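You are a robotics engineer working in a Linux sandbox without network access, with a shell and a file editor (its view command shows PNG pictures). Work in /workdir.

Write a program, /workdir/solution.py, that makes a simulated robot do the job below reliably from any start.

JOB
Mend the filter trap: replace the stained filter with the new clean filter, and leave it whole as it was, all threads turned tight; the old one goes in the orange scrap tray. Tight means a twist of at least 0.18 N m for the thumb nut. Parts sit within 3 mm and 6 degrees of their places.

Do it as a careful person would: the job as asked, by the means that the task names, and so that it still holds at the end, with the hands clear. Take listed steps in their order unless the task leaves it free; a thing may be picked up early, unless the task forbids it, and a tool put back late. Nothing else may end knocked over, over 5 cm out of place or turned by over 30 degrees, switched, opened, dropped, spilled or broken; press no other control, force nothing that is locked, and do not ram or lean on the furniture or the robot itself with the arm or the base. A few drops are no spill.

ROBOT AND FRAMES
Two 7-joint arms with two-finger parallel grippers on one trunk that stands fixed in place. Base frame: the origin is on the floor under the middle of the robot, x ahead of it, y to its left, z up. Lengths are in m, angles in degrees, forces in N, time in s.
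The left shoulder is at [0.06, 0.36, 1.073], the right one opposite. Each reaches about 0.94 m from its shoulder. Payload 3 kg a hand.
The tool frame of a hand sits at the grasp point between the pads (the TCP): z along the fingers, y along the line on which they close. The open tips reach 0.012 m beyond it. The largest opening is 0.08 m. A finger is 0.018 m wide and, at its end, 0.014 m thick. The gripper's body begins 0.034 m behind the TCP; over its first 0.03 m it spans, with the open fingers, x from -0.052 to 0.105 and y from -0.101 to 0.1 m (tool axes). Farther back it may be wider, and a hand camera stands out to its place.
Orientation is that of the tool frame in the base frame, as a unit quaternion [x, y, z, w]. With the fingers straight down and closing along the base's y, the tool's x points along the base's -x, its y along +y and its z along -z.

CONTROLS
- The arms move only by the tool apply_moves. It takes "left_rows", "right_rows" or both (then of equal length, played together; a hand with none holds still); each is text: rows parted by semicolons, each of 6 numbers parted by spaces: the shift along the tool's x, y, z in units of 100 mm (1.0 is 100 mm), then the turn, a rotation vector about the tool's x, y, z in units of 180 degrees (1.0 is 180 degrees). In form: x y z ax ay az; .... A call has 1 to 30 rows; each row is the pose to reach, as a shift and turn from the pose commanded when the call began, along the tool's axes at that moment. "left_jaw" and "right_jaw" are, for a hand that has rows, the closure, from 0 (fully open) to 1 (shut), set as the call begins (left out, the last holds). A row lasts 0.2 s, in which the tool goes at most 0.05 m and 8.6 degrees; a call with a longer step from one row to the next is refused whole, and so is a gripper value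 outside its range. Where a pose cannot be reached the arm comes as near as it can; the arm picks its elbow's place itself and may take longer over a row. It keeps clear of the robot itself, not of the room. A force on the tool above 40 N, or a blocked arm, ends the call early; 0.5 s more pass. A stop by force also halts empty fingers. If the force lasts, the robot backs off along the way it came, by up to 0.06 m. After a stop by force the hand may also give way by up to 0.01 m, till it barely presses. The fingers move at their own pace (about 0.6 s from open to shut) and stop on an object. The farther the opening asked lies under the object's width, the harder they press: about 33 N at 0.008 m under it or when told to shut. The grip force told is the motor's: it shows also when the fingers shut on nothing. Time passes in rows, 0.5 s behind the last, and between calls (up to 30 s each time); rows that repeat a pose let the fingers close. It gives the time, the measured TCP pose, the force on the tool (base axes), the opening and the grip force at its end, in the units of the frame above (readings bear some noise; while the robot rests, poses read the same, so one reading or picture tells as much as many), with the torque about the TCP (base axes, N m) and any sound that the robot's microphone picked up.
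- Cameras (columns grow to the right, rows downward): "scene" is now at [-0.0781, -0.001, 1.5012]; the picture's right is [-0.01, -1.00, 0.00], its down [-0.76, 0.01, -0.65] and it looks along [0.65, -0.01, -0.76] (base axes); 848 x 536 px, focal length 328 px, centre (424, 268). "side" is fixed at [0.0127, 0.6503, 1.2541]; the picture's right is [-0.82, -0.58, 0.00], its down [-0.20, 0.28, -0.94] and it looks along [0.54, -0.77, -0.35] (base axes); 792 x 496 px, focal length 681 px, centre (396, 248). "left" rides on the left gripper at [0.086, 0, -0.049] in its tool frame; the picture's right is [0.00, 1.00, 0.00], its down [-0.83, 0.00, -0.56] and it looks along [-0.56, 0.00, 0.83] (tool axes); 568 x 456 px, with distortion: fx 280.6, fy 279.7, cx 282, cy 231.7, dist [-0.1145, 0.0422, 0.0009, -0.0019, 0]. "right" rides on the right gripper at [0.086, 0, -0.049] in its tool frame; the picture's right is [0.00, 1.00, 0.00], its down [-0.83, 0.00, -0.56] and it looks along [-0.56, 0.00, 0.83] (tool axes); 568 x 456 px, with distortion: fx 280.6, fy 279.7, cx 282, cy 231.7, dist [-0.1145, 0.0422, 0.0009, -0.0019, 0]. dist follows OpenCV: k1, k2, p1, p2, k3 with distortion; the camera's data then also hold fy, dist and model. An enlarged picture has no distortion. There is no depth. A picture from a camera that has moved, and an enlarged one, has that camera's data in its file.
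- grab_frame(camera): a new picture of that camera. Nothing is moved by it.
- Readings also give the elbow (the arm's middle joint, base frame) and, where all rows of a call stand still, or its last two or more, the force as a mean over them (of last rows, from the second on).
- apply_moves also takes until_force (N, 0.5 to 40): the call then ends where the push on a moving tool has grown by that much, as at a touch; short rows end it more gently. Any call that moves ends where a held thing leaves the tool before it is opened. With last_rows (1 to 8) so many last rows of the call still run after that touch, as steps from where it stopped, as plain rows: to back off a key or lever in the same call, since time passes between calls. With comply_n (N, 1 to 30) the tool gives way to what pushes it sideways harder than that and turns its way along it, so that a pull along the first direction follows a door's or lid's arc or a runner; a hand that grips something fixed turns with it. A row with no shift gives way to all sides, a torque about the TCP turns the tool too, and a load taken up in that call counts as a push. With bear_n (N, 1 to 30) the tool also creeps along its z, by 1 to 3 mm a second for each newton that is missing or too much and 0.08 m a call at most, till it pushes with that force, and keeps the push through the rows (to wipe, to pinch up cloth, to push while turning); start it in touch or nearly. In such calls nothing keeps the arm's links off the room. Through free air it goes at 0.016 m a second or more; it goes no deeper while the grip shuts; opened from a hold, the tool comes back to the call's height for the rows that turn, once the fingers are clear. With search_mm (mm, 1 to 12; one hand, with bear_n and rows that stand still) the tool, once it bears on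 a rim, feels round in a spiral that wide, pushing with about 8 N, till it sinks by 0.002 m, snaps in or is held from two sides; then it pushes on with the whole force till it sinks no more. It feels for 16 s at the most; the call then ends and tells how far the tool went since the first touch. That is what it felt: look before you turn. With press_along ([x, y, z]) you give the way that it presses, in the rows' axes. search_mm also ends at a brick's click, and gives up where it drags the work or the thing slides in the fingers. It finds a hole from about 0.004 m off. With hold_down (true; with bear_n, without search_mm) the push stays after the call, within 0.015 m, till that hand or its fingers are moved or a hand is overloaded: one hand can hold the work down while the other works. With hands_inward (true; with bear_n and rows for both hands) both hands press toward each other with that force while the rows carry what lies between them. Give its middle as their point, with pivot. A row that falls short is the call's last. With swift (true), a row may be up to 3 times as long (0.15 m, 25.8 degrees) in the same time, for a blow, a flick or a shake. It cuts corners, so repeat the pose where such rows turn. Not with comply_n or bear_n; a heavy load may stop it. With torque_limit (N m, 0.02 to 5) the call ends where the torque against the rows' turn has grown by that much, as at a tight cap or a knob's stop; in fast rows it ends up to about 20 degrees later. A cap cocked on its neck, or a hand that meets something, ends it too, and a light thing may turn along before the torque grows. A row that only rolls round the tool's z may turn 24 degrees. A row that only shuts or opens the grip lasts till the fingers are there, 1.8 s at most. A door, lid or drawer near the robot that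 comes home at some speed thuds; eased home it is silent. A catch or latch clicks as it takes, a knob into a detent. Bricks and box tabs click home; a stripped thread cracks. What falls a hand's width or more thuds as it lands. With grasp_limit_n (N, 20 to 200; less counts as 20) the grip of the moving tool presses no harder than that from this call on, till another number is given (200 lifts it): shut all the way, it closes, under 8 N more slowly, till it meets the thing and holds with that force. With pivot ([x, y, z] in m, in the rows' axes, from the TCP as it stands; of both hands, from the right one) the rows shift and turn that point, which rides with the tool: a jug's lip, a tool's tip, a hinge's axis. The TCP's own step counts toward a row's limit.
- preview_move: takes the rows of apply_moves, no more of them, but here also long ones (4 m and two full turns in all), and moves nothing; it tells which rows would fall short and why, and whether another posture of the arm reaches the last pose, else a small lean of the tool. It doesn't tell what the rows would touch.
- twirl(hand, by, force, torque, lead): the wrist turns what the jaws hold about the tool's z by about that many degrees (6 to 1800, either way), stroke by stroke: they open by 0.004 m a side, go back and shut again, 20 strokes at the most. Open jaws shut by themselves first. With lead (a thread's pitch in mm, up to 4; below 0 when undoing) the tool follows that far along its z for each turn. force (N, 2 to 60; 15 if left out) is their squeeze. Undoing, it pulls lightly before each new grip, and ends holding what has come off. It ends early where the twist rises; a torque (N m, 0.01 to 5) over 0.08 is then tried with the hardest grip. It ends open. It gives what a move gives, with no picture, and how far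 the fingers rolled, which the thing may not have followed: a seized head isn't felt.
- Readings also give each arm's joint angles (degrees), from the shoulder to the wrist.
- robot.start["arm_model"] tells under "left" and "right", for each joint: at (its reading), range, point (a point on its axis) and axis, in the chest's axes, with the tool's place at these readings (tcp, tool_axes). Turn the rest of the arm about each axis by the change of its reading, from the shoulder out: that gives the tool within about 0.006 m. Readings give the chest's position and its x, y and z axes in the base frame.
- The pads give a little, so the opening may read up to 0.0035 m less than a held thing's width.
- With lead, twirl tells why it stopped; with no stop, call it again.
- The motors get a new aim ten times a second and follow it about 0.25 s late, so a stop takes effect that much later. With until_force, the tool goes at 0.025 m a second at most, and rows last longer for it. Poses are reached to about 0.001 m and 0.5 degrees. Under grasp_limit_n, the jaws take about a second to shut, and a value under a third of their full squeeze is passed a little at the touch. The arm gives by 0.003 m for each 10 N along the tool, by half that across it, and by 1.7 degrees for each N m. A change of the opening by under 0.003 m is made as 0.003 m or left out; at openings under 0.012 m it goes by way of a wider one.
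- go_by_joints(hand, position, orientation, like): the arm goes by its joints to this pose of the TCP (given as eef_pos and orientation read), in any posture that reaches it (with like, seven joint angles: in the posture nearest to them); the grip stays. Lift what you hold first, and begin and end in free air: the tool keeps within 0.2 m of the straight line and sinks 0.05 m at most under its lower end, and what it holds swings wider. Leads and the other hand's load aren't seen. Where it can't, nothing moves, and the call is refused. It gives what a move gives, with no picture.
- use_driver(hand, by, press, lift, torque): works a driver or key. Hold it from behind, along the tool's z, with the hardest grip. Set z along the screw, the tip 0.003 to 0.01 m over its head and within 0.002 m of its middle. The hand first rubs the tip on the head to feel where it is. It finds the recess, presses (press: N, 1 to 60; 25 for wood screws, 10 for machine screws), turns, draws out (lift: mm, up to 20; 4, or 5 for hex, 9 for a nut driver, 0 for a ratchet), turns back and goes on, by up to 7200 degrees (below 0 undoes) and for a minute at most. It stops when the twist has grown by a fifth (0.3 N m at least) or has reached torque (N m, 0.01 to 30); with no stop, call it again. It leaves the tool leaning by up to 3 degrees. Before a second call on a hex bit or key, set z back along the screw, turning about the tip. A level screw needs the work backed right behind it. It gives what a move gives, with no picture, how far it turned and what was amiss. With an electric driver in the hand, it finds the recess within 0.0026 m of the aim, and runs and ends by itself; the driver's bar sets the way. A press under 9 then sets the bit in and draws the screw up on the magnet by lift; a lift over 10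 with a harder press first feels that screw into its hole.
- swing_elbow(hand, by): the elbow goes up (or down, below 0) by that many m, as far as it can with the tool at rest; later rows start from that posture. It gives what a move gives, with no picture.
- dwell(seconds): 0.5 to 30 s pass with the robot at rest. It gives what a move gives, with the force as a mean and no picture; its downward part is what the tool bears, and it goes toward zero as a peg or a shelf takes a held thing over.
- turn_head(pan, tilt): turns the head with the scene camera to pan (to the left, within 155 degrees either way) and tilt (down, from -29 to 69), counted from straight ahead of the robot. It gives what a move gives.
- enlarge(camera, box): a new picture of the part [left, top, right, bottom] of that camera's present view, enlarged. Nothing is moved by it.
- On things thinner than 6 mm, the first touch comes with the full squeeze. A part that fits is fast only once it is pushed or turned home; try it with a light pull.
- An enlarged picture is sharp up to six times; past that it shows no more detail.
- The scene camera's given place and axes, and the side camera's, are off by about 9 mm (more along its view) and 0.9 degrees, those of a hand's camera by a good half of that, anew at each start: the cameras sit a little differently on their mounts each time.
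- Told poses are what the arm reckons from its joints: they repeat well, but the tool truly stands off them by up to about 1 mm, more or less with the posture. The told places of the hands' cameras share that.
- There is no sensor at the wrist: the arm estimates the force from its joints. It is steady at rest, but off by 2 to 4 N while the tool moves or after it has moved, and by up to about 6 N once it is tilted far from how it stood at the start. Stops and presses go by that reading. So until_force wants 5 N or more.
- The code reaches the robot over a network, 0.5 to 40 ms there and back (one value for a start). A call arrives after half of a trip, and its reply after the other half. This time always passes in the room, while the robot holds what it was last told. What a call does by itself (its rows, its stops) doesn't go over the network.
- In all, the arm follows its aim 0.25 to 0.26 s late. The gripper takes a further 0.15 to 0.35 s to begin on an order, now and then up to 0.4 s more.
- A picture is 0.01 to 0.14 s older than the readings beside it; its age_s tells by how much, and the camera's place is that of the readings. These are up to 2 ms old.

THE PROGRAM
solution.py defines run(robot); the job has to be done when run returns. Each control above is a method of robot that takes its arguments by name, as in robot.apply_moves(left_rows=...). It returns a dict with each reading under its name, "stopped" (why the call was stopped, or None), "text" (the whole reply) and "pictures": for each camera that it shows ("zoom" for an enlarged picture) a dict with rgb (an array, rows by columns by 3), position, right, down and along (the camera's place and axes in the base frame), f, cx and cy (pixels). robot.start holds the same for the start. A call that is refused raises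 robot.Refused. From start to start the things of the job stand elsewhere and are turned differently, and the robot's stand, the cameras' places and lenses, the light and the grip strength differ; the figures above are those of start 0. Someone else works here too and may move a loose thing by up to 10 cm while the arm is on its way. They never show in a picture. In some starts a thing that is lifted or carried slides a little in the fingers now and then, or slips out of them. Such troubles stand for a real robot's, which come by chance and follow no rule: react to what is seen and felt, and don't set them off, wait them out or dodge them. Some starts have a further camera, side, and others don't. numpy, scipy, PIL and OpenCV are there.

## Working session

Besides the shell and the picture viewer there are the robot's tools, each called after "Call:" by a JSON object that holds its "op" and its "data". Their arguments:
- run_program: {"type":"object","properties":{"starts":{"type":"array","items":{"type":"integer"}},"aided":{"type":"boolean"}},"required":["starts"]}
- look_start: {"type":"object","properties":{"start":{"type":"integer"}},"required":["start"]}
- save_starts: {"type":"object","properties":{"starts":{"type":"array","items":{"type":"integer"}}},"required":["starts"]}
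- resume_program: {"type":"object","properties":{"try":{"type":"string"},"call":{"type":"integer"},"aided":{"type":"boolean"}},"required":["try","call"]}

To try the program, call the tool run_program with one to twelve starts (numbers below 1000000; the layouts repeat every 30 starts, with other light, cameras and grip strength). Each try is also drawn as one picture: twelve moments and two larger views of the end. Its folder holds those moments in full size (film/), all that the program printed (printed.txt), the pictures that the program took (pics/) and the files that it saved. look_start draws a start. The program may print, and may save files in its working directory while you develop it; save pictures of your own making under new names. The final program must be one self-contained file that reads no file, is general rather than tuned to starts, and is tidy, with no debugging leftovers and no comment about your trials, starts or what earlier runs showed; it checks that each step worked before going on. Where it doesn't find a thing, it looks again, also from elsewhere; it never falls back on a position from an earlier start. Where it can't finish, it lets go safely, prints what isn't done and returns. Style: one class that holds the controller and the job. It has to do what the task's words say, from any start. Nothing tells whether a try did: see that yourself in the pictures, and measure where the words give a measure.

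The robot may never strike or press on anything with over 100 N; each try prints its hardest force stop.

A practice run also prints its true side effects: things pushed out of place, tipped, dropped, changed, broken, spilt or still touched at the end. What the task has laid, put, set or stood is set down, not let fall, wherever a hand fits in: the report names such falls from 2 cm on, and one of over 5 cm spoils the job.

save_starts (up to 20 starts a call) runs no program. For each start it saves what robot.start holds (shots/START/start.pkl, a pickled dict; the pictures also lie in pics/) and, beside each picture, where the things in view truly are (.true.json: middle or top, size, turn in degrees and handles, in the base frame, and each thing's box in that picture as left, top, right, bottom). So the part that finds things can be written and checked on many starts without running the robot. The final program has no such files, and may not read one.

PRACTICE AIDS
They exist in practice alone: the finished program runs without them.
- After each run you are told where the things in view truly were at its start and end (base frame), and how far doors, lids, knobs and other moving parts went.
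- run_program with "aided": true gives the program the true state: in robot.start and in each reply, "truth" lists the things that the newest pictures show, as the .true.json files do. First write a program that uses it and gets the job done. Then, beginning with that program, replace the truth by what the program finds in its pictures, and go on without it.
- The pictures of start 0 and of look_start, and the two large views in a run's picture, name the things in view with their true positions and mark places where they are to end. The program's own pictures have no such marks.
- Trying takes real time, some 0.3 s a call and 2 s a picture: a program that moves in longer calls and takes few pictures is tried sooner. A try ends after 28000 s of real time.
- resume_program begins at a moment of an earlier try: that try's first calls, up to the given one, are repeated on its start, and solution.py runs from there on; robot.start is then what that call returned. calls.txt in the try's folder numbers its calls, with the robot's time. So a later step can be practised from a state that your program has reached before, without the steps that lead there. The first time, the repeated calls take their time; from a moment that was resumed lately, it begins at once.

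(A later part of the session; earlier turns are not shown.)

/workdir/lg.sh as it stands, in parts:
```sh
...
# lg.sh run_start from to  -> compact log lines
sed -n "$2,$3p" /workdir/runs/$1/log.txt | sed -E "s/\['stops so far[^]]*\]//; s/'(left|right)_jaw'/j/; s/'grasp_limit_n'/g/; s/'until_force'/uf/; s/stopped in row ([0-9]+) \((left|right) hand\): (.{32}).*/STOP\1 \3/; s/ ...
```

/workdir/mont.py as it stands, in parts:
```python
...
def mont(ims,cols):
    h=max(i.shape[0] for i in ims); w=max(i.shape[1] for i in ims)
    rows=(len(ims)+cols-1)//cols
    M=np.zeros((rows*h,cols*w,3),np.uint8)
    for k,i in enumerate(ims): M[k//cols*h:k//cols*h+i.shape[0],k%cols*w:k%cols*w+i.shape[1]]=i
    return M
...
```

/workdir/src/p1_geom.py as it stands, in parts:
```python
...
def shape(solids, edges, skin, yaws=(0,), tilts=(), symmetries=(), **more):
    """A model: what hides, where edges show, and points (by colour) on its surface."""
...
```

Call:
{"op": "run_program", "data": {"starts": [31,32,33,36,53,58], "aided": true}}

```text
start 31: the program ran to its end; ended at 673 s after 390 calls; force stops 0; side effects: none; picture: runs/016_start31/film.png
truly, at the start (base frame, m): clean filter middle [0.728, -0.1, 0.769], turned 69.0 degrees; red collar middle [0.72, 0.05, 0.803], turned -90.0 degrees; trap lid middle [0.72, 0.05, 0.825], turned -90.0 degrees; thumb nut middle [0.72, 0.1, 0.826], turned -90.0 degrees; thumb nut middle [0.72, 0.0, 0.826], turned -90.0 degrees; orange scrap tray top [0.61, -0.084, 0.764], turned 160.0 degrees; scrap tray middle [0.61, -0.084, 0.774], turned 160.0 degrees; bench scale tare button middle [0.824, 0.265, 0.779], slid to -0.0 (shut 0.0, open 0.002); bench scale middle [0.91, 0.32, 0.769], turned -90.0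 degrees; batch card middle [0.86, 0.12, 0.761], turned -86.0 degrees
truly, at the end (base frame, m): clean filter middle [0.72, 0.05, 0.799], turned 49.0 degrees; red collar middle [0.72, 0.049, 0.803], turned -100.0 degrees; trap lid middle [0.721, 0.05, 0.825], turned -90.0 degrees; thumb nut middle [0.72, 0.1, 0.826], turned -109.0 degrees; thumb nut middle [0.72, 0.0, 0.826], turned 140.0 degrees; stained filter middle [0.61, -0.085, 0.773], turned -135.0 degrees; orange scrap tray top [0.61, -0.084, 0.764], turned 160.0 degrees
truly, parts that move: bench scale tare button slides from 0 (shut) to 2 (open) mm: -0 at the start, -0 to -0 on the way, -0 at the end; cleaning spray trigger turns from 0 (shut) to 20 (open) degrees: -0 at the start, -0 to -0 on the way, -0 at the end
The trap is mended.
sim 673 s, real 602 s, calls 390

start 32: the program ran to its end; ended at 672 s after 410 calls; force stops 0; side effects: none; picture: runs/016_start32/film.png
truly, at the start (base frame, m): clean filter middle [0.788, 0.063, 0.769], turned -132.0 degrees; red collar middle [0.67, 0.2, 0.803], turned -90.0 degrees; trap lid middle [0.67, 0.2, 0.825], turned -90.0 degrees; thumb nut middle [0.67, 0.25, 0.826], turned -90.0 degrees; thumb nut middle [0.67, 0.15, 0.826], turned -90.0 degrees; orange scrap tray top [0.656, 0.002, 0.764], turned 108.0 degrees; scrap tray middle [0.656, 0.002, 0.774], turned 108.0 degrees
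truly, at the end (base frame, m): clean filter middle [0.67, 0.2, 0.799], turned -160.0 degrees; red collar middle [0.67, 0.199, 0.803], turned -90.0 degrees; trap lid middle [0.671, 0.2, 0.825], turned -90.0 degrees; thumb nut middle [0.67, 0.25, 0.826], turned -133.0 degrees; thumb nut middle [0.67, 0.15, 0.826], turned -100.0 degrees; stained filter middle [0.662, 0.007, 0.773], turned -75.0 degrees; orange scrap tray top [0.656, 0.002, 0.764], turned 108.0 degrees
truly, parts that move: bench scale tare button slides from 0 (shut) to 2 (open) mm: -0 at the start, -0 to -0 on the way, -0 at the end; cleaning spray trigger turns from 0 (shut) to 20 (open) degrees: -0 at the start, -0 to -0 on the way, -0 at the end
Trouble: the second nut has left the fingers.
The trap is mended.
sim 672 s, real 603 s, calls 410

start 33: the program ran to its end; ended at 676 s after 393 calls; force stops 0; side effects: none; picture: runs/016_start33/film.png
truly, at the start (base frame, m): clean filter middle [0.594, -0.137, 0.769], turned 111.0 degrees; red collar middle [0.72, 0.05, 0.803], turned -90.0 degrees; trap lid middle [0.72, 0.05, 0.825], turned -90.0 degrees; thumb nut middle [0.72, 0.1, 0.826], turned -90.0 degrees; thumb nut middle [0.72, 0.0, 0.826], turned -90.0 degrees; orange scrap tray top [0.754, -0.125, 0.764], turned -132.0 degrees; scrap tray middle [0.754, -0.125, 0.774], turned -132.0 degrees; bench scale tare button middle [0.824, 0.265, 0.779], slid to -0.0 (shut 0.0, open 0.002)
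truly, at the end (base frame, m): clean filter middle [0.72, 0.05, 0.799], turned 111.0 degrees; red collar middle [0.72, 0.05, 0.803], turned -118.0 degrees; trap lid middle [0.721, 0.049, 0.825], turned -90.0 degrees; thumb nut middle [0.72, 0.1, 0.826], turned -129.0 degrees; thumb nut middle [0.72, 0.0, 0.826], turned -116.0 degrees; stained filter middle [0.752, -0.124, 0.773], turned -149.0 degrees; orange scrap tray top [0.754, -0.125, 0.764], turned -132.0 degrees
truly, parts that move: bench scale tare button slides from 0 (shut) to 2 (open) mm: -0 at the start, -0 to -0 on the way, -0 at the end; cleaning spray trigger turns from 0 (shut) to 20 (open) degrees: -0 at the start, -0 to -0 on the way, -0 at the end
The trap is mended.
sim 676 s, real 631 s, calls 393

start 36: the program ran to its end; ended at 703 s after 428 calls; force stops 0; side effects: none; picture: runs/016_start36/film.png
truly, at the start (base frame, m): clean filter middle [0.686, -0.043, 0.769], turned 107.0 degrees; red collar middle [0.57, 0.1, 0.803], turned -90.0 degrees; trap lid middle [0.57, 0.1, 0.825], turned -90.0 degrees; thumb nut middle [0.57, 0.15, 0.826], turned -90.0 degrees; thumb nut middle [0.57, 0.05, 0.826], turned -90.0 degrees; orange scrap tray top [0.527, -0.053, 0.764], turned 81.0 degrees; scrap tray middle [0.527, -0.053, 0.774], turned 81.0 degrees; sponge middle [0.83, -0.09, 0.776]; bench scale tare button middle [0.674, 0.315, 0.779], slid to -0.0 (shut 0.0, open 0.002); cleaning spray trigger middle [0.99, -0.129, 0.94], turned to -0.0 degrees (shut 0.0, open 20.0); batch card middle [0.71, 0.17, 0.761], turned -86.0 degrees; ink pad middle [0.835, 0.05, 0.768], turned -90.0 degrees; cleaning spray middle [0.98, -0.1, 0.872], turned 110.0 degrees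; bench scale middle [0.76, 0.37, 0.769], turned -90.0 degrees; rubber stamp middle [0.83, 0.17, 0.799], turned -90.0 degrees
truly, at the end (base frame, m): clean filter middle [0.686, -0.043, 0.769], turned 107.0 degrees; red collar middle [0.449, 0.399, 0.767], turned -30.0 degrees; trap lid middle [0.43, 0.219, 0.775], turned -120.0 degrees; thumb nut middle [0.461, 0.06, 0.768], turned -157.0 degrees; thumb nut middle [0.47, 0.159, 0.768], turned 82.0 degrees; stained filter middle [0.55, 0.45, 0.769], turned 55.0 degrees; orange scrap tray top [0.527, -0.053, 0.764], turned 81.0 degrees
truly, parts that move: bench scale tare button slides from 0 (shut) to 2 (open) mm: -0 at the start, -0 to -0 on the way, -0 at the end; cleaning spray trigger turns from 0 (shut) to 20 (open) degrees: -0 at the start, -0 to -0 on the way, -0 at the end
Trouble: the stained filter has left the fingers.
Stopped: it did not work after several tries.
Not done: scrap the stained filter; put in the clean filter; put in the collar; put in the lid; tighten the first nut; tighten the second nut.
sim 703 s, real 648 s, calls 428

start 53: the program ran to its end; ended at 758 s after 450 calls; force stops 0; side effects: none; picture: runs/016_start53/film.png
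truly, at the start (base frame, m): clean filter middle [0.65, -0.153, 0.769], turned -143.0 degrees; red collar middle [0.77, 0.05, 0.803], turned -90.0 degrees; trap lid middle [0.77, 0.05, 0.825], turned -90.0 degrees; thumb nut middle [0.77, 0.1, 0.826], turned -90.0 degrees; thumb nut middle [0.77, 0.0, 0.826], turned -90.0 degrees; orange scrap tray top [0.811, -0.152, 0.764], turned 178.0 degrees; scrap tray middle [0.811, -0.152, 0.774], turned 178.0 degrees
truly, at the end (base frame, m): clean filter middle [0.769, 0.05, 0.799], turned -143.0 degrees; red collar middle [0.769, 0.049, 0.803], turned -65.0 degrees; trap lid middle [0.77, 0.05, 0.825], turned -90.0 degrees; thumb nut middle [0.77, 0.1, 0.826], turned -116.0 degrees; thumb nut middle [0.77, 0.0, 0.826], turned 162.0 degrees; stained filter middle [0.808, -0.151, 0.773], turned -44.0 degrees; orange scrap tray top [0.811, -0.152, 0.764], turned 178.0 degrees
truly, parts that move: bench scale tare button slides from 0 (shut) to 2 (open) mm: -0 at the start, -0 to -0 on the way, -0 at the end; cleaning spray trigger turns from 0 (shut) to 20 (open) degrees: -0 at the start, -0 to -0 on the way, -0 at the end
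The trap is mended.
sim 758 s, real 708 s, calls 450

start 58: the program ran to its end; ended at 754 s after 448 calls; force stops 0; side effects: none; picture: runs/016_start58/film.png
truly, at the start (base frame, m): clean filter middle [0.677, -0.075, 0.769], turned 137.0 degrees; red collar middle [0.77, 0.05, 0.803], turned -90.0 degrees; trap lid middle [0.77, 0.05, 0.825], turned -90.0 degrees; thumb nut middle [0.77, 0.1, 0.826], turned -90.0 degrees; thumb nut middle [0.77, 0.0, 0.826], turned -90.0 degrees; orange scrap tray top [0.848, -0.135, 0.764], turned 45.0 degrees; bench scale tare button middle [0.874, 0.265, 0.779], slid to -0.0 (shut 0.0, open 0.002)
truly, at the end (base frame, m): clean filter middle [0.771, 0.05, 0.799], turned 137.0 degrees; red collar middle [0.77, 0.05, 0.803], turned -100.0 degrees; trap lid middle [0.77, 0.05, 0.825], turned -90.0 degrees; thumb nut middle [0.77, 0.1, 0.826], turned -98.0 degrees; thumb nut middle [0.77, 0.0, 0.826], turned 161.0 degrees; stained filter middle [0.851, -0.134, 0.773], turned -117.0 degrees; orange scrap tray top [0.848, -0.135, 0.764], turned 45.0 degrees
truly, parts that move: bench scale tare button slides from 0 (shut) to 2 (open) mm: -0 at the start, -0 to -0 on the way, -0 at the end; cleaning spray trigger turns from 0 (shut) to 20 (open) degrees: -0 at the start, -0 to -0 on the way, -0 at the end
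Trouble: the lid has left the fingers.
The trap is mended.
sim 754 s, real 693 s, calls 448
```

```bash
cd /workdir && grep -n -E "STEP|RECOVER|HUNT|SEE|CAND|SOUND|TAKE" runs/016_start36/log.txt | sed -n '/STEP scrap/,$p' | head -40 | cut -c1-220
```

```text
218:STEP scrap stained filter call 187 t 303.9
223:  SEE inspect stained filter at [569.7 100.5 799.1] slant 0.2 yaw 89.9 ERR [-0.3  0.5  0.1] tilt 0 yaw -90.0 score 0.86 0.7s
224:  TAKE stained filter yaw -40 lean -0 held 0 effort 0.53
230:  SEE check_grip stained filter at [570.2 100.4 812.7] slant 0.6 yaw 89.9 ERR [ 0.2  0.4 -0.3] tilt 0 yaw -90.0 score 0.69 0.7s
235:  SEE check_grip stained filter at [517.9 -56.2 816.9] slant 0.7 yaw 89.9 ERR [-0.1 -0.2 -0.1] tilt 0 yaw -90.0 score 0.65 0.6s
239:  SEE inspect tray at [527.4 -52.7 773.2] slant 2.8 yaw 79.8 ERR [ 0.4  0.3 -0.8] tilt 0 yaw 81.0 score 0.55 1.2s
243:  SEE check_grip stained filter at [528.4 -53.7 817.6] slant 0.3 yaw 150.3 ERR [-0.6  0.3 -0.4] tilt 1 yaw -29.0 score 0.66 0.8s
247:  SEE inspect tray at [527.6 -49.7 771.6] slant 2.1 yaw 80.5 ERR [ 0.6  3.3 -2.4] tilt 0 yaw 81.0 score 0.35 1.1s
252:  SEE check_grip stained filter at [549.9 450.2 813.5] slant 0.3 yaw 150.0 ERR [-0.1  0.2 -0.5] tilt 1 yaw -30.0 score 0.71 0.6s
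261:  SEE inspect stained filter at [550.3 449.6 768.9] slant 0.4 yaw 150.0 ERR [ 0.3  0.6 -0.1] tilt 0 yaw -30.0 score 0.99 0.5s
263:  SEE inspect tray at [527.4 -52.7 773.2] slant 2.8 yaw 79.8 score 0.00 0.6s
264:HUNT tray
268:  CANDIDATES tray ['at [526.7 -52.8 772.9] slant 0.6 yaw 80.5 ERR [-0.3  0.2 -1.1] tilt 0 yaw 81.0'] 0.2s
270:  SEE hunt tray at [527.2 -52.9 772.9] slant 0.6 yaw 80.5 ERR [ 0.2  0.1 -1.1] tilt 0 yaw 81.0 score 0.83 0.7s
274:  SEE inspect stained filter at [550.3 449.5 768.9] slant 0.4 yaw 150.0 ERR [ 0.3  0.5 -0.1] tilt 0 yaw -30.0 score 0.99 0.5s
275:  TAKE stained filter yaw 10 lean -0 held 0 effort 0.01
281:  SEE check_grip stained filter at [550.4 449.7 783.2] slant 0.4 yaw 150.0 ERR [0.4 0.7 0.2] tilt 0 yaw -30.0 score 0.71 0.6s
287:  SEE check_grip stained filter at [527.1 -53.6 818.2] slant 0.1 yaw 179.9 ERR [ 0.1 -0.6  0.2] tilt 0 yaw 0.0 score 0.67 0.7s
291:  SEE inspect tray at [532.  -56.9 757.5] slant 5.4 yaw 170.6 ERR [  5.   -3.9 -16.5] tilt 0 yaw 81.0 score 0.34 1.0s
296:  SEE check_grip stained filter at [549.7 450.6 812.7] slant 0.1 yaw 150.3 ERR [-0.3  0.6 -0.3] tilt 0 yaw -29.0 score 0.65 1.2s
305:  SEE inspect stained filter at [550.  449.4 768.8] slant 0.3 yaw 150.3 ERR [ 0.   0.4 -0.2] tilt 0 yaw -30.0 score 0.99 0.7s
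307:  SEE inspect tray at [527.2 -52.9 772.9] slant 0.6 yaw 80.5 score 0.00 0.6s
308:HUNT tray
312:  CANDIDATES tray ['at [526.7 -52.8 773. ] slant 0.6 yaw 80.5 ERR [-0.3  0.2 -1. ] tilt 0 yaw 81.0'] 0.2s
314:  SEE hunt tray at [527.2 -53.1 773. ] slant 0.7 yaw 80.5 ERR [ 0.2 -0.1 -1. ] tilt 0 yaw 81.0 score 0.83 0.8s
318:  SEE inspect stained filter at [550.1 449.5 768.7] slant 0.4 yaw 150.3 ERR [ 0.1  0.5 -0.3] tilt 0 yaw -30.0 score 0.99 0.5s
319:  TAKE stained filter yaw 10 lean -0 held 0 effort 0.01
325:  SEE check_grip stained filter at [550.2 449.9 782.5] slant 0.5 yaw 150.3 ERR [ 0.2 -0.1 -0.5] tilt 0 yaw -30.0 score 0.67 0.5s
328:  SOUND heard: thud
329:RECOVER stained filter call 261
333:HUNT stained filter
336:  CANDIDATES stained filter ['at [546.2 384.4 768.5] slant 0.4 yaw 0.0 ERR [ 0.2  0.4 -0.5] tilt 0 yaw -31.0', 'at [464.1 154.5 782. ] slant 65.9 yaw -61.1 ERR [ -81.9 -229.5   13. ] tilt 0 yaw -31.0'] 0.2s
338:  SEE hunt stained filter at [546.4 384.7 768.9] slant 0.4 yaw -0.0 ERR [ 0.4  0.7 -0.1] tilt 0 yaw -31.0 score 0.98 0.6s
342:  SEE inspect stained filter at [546.4 384.9 769.1] slant 0.3 yaw 154.6 ERR [0.4 0.9 0.1] tilt 0 yaw -31.0 score 0.98 0.5s
343:  TAKE stained filter yaw -60 lean -0 held 0 effort 0.44
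350:  SEE check_grip stained filter at [546.9 385.6 783.2] slant 0.5 yaw 154.6 ERR [-0.1  0.6  0.2] tilt 0 yaw -31.0 score 0.59 1.2s
356:  SEE check_grip stained filter at [528.3 -52.1 816.7] slant 0.1 yaw -105.0 ERR [-0.7 -0.1 -0.3] tilt 1 yaw 69.0 score 0.61 1.2s
360:  SEE inspect tray at [531.1 -58.8 765.7] slant 8.2 yaw 170.4 ERR [ 4.1 -5.8 -8.3] tilt 0 yaw 81.0 score 0.33 1.1s
365:  SEE check_grip stained filter at [549.3 450.1 813.4] slant 0.3 yaw -119.9 ERR [ 0.3  0.1 -0.6] tilt 0 yaw 54.0 score 0.67 0.6s
374:  SEE inspect stained filter at [550.5 449.5 768.8] slant 0.4 yaw -119.9 ERR [ 0.5  0.5 -0.2] tilt 0 yaw 54.0 score 0.99 0.5s
```

```bash
cd /workdir && for s in 32 58; do grep -n -B3 -A16 "RECOVER" runs/016_start$s/log.txt | sed -E "s/\['stops so far[^]]*\]//" | cut -c1-200; done; grep -h "SEE put_in_tray\|SEE inspect tray" runs/016_start*/log.txt | cut -c1-200 | head -40
```

```text
141-   #132 t226.4 roll l 13 {'grasp_limit_n': 200, 'left_jaw': 1.0} [670.  249.9 839.9] yaw80 F [0.8, 0.2, 2.2] Tz -0.02 op 0.0237 41.2  
142-   #133 t227.3 comes_up l 2 {} [669.7 250.1 843.5] yaw80 F [0.3, 1.2, -0.6] Tz -0.05 op 0.0237 40.6  
143-   #134 t228.7 feel l 6 {'until_force': 15} [669.6 249.7 857.4] yaw80 F [-0.8, 0.9, -1.3] Tz -0.16 op 0.0 31.9 stopped in row 6 (left hand): the held thing left the tool; the commanded pose is now
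144:RECOVER second nut call 134
145-   #135 t229.4 shut l 1 {'grasp_limit_n': 200, 'left_jaw': 1.0} [669.6 249.7 857.2] yaw80 F [-0.7, 0.8, -1.4] Tz -0.15 op 0.0 31.6  
146-   #136 t230.8 shut l 4 {} [669.6 249.8 857.2] yaw80 F [-0.8, 0.9, -1.4] Tz -0.15 op 0.0 31.4  
147-   #137 t231.9 open l 1 {'left_jaw': 0.54} [669.6 249.8 857.2] yaw80 F [-0.7, 0.8, -1.4] Tz -0.17 op 0.0371 0.0  
148-   #138 t233.0 glide l 3 {} [669.2 250.3 879. ] yaw80 F [0.3, 0.0, -1.0] Tz 0.01 op 0.0371 0.0  
149-HUNT second nut
150-   #139 t236.3 glide l 14 {'left_jaw': 0.0} [640.1 255.6 928.8] yaw-10 F [-0.4, 0.7, -0.1] Tz -0.03 op 0.08 0.0  
151-  look 24 hunt 
152-  CANDIDATES second nut ['at [670.1 249.7 831.1] slant 1.6 yaw 100.8 ERR [ 0.1 -0.3 -0.9] tilt 0 yaw -78.0', 'at [914.2 251.9 768.4] slant 28.9 yaw -0.1 ERR [244.2   1.9 -63.6] tilt 0 yaw -78.0', 
153-  look 25 examine 
154-  SEE hunt second nut at [669.6 250.  832.1] slant 0.2 yaw 100.8 ERR [-0.4  0.   0.1] tilt 0 yaw -78.0 score 1.00 0.8s
155-   #142 t242.7 glide l 25 {'left_jaw': 0.54} [669.7 250.1 889.4] yaw-190 F [0.4, 0.3, -0.6] Tz -0.05 op 0.0374 0.1  
156-  look 26 examine 
157-  SEE inspect second nut at [669.9 249.6 831.5] slant 0.1 yaw 79.8 ERR [-0.1 -0.4 -0.5] tilt 0 yaw -78.0 score 1.00 0.6s
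158-   #144 t246.7 feel l 17 {'until_force': 9} [669.8 250.  838.9] yaw-190 F [0.0, -0.3, -0.5] Tz 0.02 op 0.0374 0.0  
159-   #145 t250.2 roll l 13 {'grasp_limit_n': 200, 'left_jaw': 1.0} [669.9 249.4 839.6] yaw80 F [-3.1, 0.0, 0.0] Tz -0.05 op 0.0237 41.2  
160-   #146 t251.1 comes_up l 2 {} [669.8 249.6 843.5] yaw80 F [-0.5, -0.1, -1.0] Tz -0.04 op 0.0237 40.9  
176-  SEE check_grip lid at [769.   50.  845.7] slant 0.3 yaw 89.9 ERR [-1.  -0.  -1.3] tilt 0 yaw -90.0 score 0.93 0.8s
177-  GRIP lid True [0.7 0.3 1. ] lean -0.6 side 0.2
178-   #159 t267.6 glide l 21 {} [678.9 183.3 882.5] yaw-0 F [-0.6, -0.6, 0.7] Tz -0.17 op 0.0 33.5 stopped in row 16 (left hand): the held thing left the tool; the commanded pose is now the measured 
179:RECOVER lid call 159
180-   #160 t268.3 shut l 1 {'grasp_limit_n': 200, 'left_jaw': 1.0} [678.8 183.3 882.4] yaw-0 F [-0.3, -0.4, 0.3] Tz -0.15 op 0.0 34.1  
181-   #161 t269.7 shut l 4 {} [678.8 183.3 882.3] yaw-0 F [-0.4, -0.4, 0.3] Tz -0.16 op 0.0 33.9  
182-   #162 t270.8 open l 1 {'left_jaw': 0.57} [678.8 183.3 882.3] yaw-0 F [-0.3, -0.4, 0.5] Tz -0.16 op 0.034 0.1  
183-HUNT lid
184-   #163 t272.6 glide l 4 {'left_jaw': 0.0} [648.9 192.2 928.6] yaw-16 F [-1.4, -0.3, -0.9] Tz -0.05 op 0.0797 0.1  
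185-  look 30 hunt 
186-  CANDIDATES lid ['at [695.7 161.8 779.9] slant 13.9 yaw 115.4 ERR [-1.3 -0.2 -1.1] tilt 14 yaw -64.0', 'at [944.4  26.2 791.6] slant 26.8 yaw -47.4 ERR [ 247.4 -135.8   10.6] tilt 14 yaw -64.0', 
187-  look 31 examine 
188-  SEE hunt lid at [695.9 162.  780.3] slant 14.1 yaw 115.4 ERR [-1.1  0.  -0.7] tilt 14 yaw -64.0 score 0.93 1.0s
189-   #166 t275.5 glide l 7 {'left_jaw': 0.57} [697.8 166.6 879.4] yaw25 F [-2.1, 0.2, -0.5] Tz -0.15 op 0.0342 0.1  
190-   #167 t276.8 glide l 4 {'left_jaw': 0.57} [698.  167.1 838.1] yaw25 F [-1.7, 0.1, 1.7] Tz -0.08 op 0.0342 0.1  
191-  look 32 examine 
192-  SEE inspect lid at [696.2 162.2 780.4] slant 13.8 yaw 115.3 ERR [-0.8  0.2 -0.6] tilt 14 yaw -64.0 score 0.92 0.6s
193-  TAKE lid yaw 25 lean 2 held -11 effort 0.80
194-   #169 t277.9 glide l 2 {'left_jaw': 0.57} [698.  167.1 838.3] yaw25 F [-1.7, 0.1, 1.8] Tz -0.09 op 0.0342 0.1  
195-   #170 t281.8 feel l 17 {'until_force': 9} [697.9 163.2 788.2] yaw25 F [-0.6, -0.1, 2.5] Tz -0.02 op 0.0342 0.1  
  SEE inspect tray at [609.9 -84.2 773.3] slant 3.1 yaw 160.6 ERR [-0.1 -0.2 -0.7] tilt 0 yaw 160.0 score 0.54 1.0s
  SEE inspect tray at [610.  -83.8 773. ] slant 0.6 yaw 160.2 ERR [ 0.   0.2 -1. ] tilt 0 yaw 160.0 score 0.69 0.5s
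  SEE inspect tray at [655.5   2.  772.6] slant 1.3 yaw 108.2 ERR [-0.5 -0.  -1.4] tilt 0 yaw 108.0 score 0.48 1.0s
  SEE inspect tray at [658.7  13.5 762.7] slant 1.7 yaw 18.6 ERR [  2.7  11.5 -11.3] tilt 0 yaw 108.0 score 0.50 1.0s
  SEE inspect tray at [659.5   7.2 760.1] slant 5.2 yaw 18.7 ERR [  3.5   5.2 -13.9] tilt 0 yaw 108.0 score 0.53 1.1s
  SEE inspect tray at [659.    8.2 760. ] slant 7.0 yaw 18.4 ERR [  3.    6.2 -14. ] tilt 0 yaw 108.0 score 0.56 1.0s
  SEE inspect tray at [658.7   8.1 761.4] slant 2.2 yaw 18.3 ERR [  2.7   6.1 -12.6] tilt 0 yaw 108.0 score 0.67 0.6s
  SEE inspect tray at [ 752.7 -124.4  775.2] slant 1.0 yaw 47.5 ERR [-1.3  0.6  1.2] tilt 0 yaw -132.0 score 0.50 1.0s
  SEE inspect tray at [ 753.9 -125.3  775.6] slant 3.5 yaw 47.8 ERR [-0.1 -0.3  1.6] tilt 0 yaw -132.0 score 0.52 1.0s
  SEE inspect tray at [ 753.9 -125.4  774.5] slant 0.3 yaw 47.5 ERR [-0.1 -0.4  0.5] tilt 0 yaw -132.0 score 0.69 1.0s
  SEE inspect tray at [527.4 -52.7 773.2] slant 2.8 yaw 79.8 ERR [ 0.4  0.3 -0.8] tilt 0 yaw 81.0 score 0.55 1.2s
  SEE inspect tray at [527.6 -49.7 771.6] slant 2.1 yaw 80.5 ERR [ 0.6  3.3 -2.4] tilt 0 yaw 81.0 score 0.35 1.1s
  SEE inspect tray at [527.4 -52.7 773.2] slant 2.8 yaw 79.8 score 0.00 0.6s
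  SEE inspect tray at [532.  -56.9 757.5] slant 5.4 yaw 170.6 ERR [  5.   -3.9 -16.5] tilt 0 yaw 81.0 score 0.34 1.0s
  SEE inspect tray at [527.2 -52.9 772.9] slant 0.6 yaw 80.5 score 0.00 0.6s
  SEE inspect tray at [531.1 -58.8 765.7] slant 8.2 yaw 170.4 ERR [ 4.1 -5.8 -8.3] tilt 0 yaw 81.0 score 0.33 1.1s
  SEE inspect tray at [527.2 -53.1 773. ] slant 0.7 yaw 80.5 score 0.00 0.5s
  SEE inspect tray at [526.8 -52.7 773.1] slant 2.0 yaw 80.1 ERR [-0.2  0.3 -0.9] tilt 0 yaw 81.0 score 0.29 1.0s
  SEE inspect tray at [527.2 -53.  772.8] slant 0.7 yaw 80.4 score 0.00 0.6s
  SEE inspect tray at [530.2 -63.5 753.5] slant 3.1 yaw 170.5 ERR [  3.2 -10.5 -20.5] tilt 0 yaw 81.0 score 0.33 1.0s
  SEE inspect tray at [527.2 -53.  772.9] slant 0.7 yaw 80.4 score 0.00 0.6s
  SEE inspect tray at [526.9 -52.9 773.1] slant 1.2 yaw 80.6 ERR [-0.1  0.1 -0.9] tilt 0 yaw 81.0 score 0.35 1.0s
  SEE inspect tray at [527.1 -52.9 773. ] slant 0.6 yaw 80.5 score 0.00 0.6s
  SEE inspect tray at [526.8 -52.7 773.1] slant 2.2 yaw 80.1 ERR [-0.2  0.3 -0.9] tilt 0 yaw 81.0 score 0.30 1.2s
  SEE inspect tray at [527.3 -53.1 772.9] slant 0.7 yaw 80.4 score 0.00 0.7s
  SEE inspect tray at [ 810.7 -151.7  773.6] slant 1.3 yaw -2.6 ERR [-0.3  0.3 -0.4] tilt 0 yaw 178.0 score 0.41 0.9s
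  SEE inspect tray at [ 820.1 -151.7  769.2] slant 1.4 yaw -1.7 ERR [ 9.1  0.3 -4.8] tilt 0 yaw 178.0 score 0.74 0.6s
  SEE inspect tray at [ 807.8 -151.4  773.7] slant 0.9 yaw -2.5 ERR [-3.2  0.6 -0.3] tilt 0 yaw 178.0 score 0.46 1.0s
  SEE inspect tray at [ 810.5 -151.6  775.3] slant 3.1 yaw -2.3 ERR [-0.5  0.4  1.3] tilt 0 yaw 178.0 score 0.47 1.2s
  SEE inspect tray at [ 813.7 -152.3  771.6] slant 0.3 yaw -2.4 ERR [ 2.7 -0.3 -2.4] tilt 0 yaw 178.0 score 0.74 0.9s
  SEE inspect tray at [ 846.6 -141.8  778.9] slant 1.0 yaw 135.4 ERR [-1.4 -6.8  4.9] tilt 0 yaw 45.0 score 0.43 0.9s
  SEE inspect tray at [ 851.  -134.2  772.7] slant 0.6 yaw 44.6 ERR [ 3.   0.8 -1.3] tilt 0 yaw 45.0 score 0.68 0.6s
  SEE inspect tray at [ 847.5 -135.   773.4] slant 0.3 yaw 45.3 ERR [-0.5  0.  -0.6] tilt 0 yaw 45.0 score 0.63 0.9s
  SEE inspect tray at [ 848.  -134.6  773.5] slant 0.4 yaw 45.4 ERR [-0.   0.4 -0.5] tilt 0 yaw 45.0 score 0.81 0.5s
```

```bash
cd /workdir && cat mont.py; for s in 36 32 53 58; do grep -B2 "SEE inspect tray" runs/016_start$s/log.txt | grep look | head -3 | tr '\n' ' '; echo; done
```

```text
import pickle,cv2,numpy as np,sys
def load(s): return pickle.load(open(f'shots/{s}/start.pkl','rb'))
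def mont(ims,cols):
    h=max(i.shape[0] for i in ims); w=max(i.shape[1] for i in ims)
    rows=(len(ims)+cols-1)//cols
    M=np.zeros((rows*h,cols*w,3),np.uint8)
    for k,i in enumerate(ims): M[k//cols*h:k//cols*h+i.shape[0],k%cols*w:k%cols*w+i.shape[1]]=i
    return M
if __name__=='__main__':
    ims=[]
    for s in range(12):
        im=load(s)['pictures']['scene']['rgb'][130:350,240:600]
        im=cv2.resize(im,None,fx=1.5,fy=1.5,interpolation=cv2.INTER_CUBIC); cv2.putText(im,str(s),(5,20),0,.7,(255,255,0),2); ims.append(im)
    cv2.imwrite('v/m.png',mont(ims,3)[...,::-1])
    im=load(0)['pictures']['side']['rgb'][280:496,130:500]
    cv2.imwrite('v/m2.png',cv2.resize(im,None,fx=4,fy=4,interpolation=cv2.INTER_CUBIC)[...,::-1])
  look 41 examine stained filter   look 43 examine stained filter   look 47 examine  
  look 44 examine stained filter   look 46 examine stained filter   look 48 examine stained filter 
  look 46 examine stained filter   look 50 examine    look 54 examine stained filter 
  look 50 examine stained filter   look 54 examine    look 58 examine stained filter 
```

```bash
cd /workdir && cat > m.py <<'EOF'
import sys,cv2
from mont import mont
ims=[]
for a in sys.argv[2:]:
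    r,ns=a.split(':')
    for n in ns.split(','): ims.append(cv2.imread('runs/%s/dbg%03d.jpg'%(r,int(n))))
ims=[cv2.resize(i,(480,int(480*i.shape[0]/i.shape[1])),interpolation=cv2.INTER_AREA) for i in ims]
cv2.imwrite('v/m.png',mont(ims,int(sys.argv[1])))
EOF
python m.py 3 016_start36:41,43 016_start32:44 016_start53:46,50 016_start58:50
```

```text
(no output)
```

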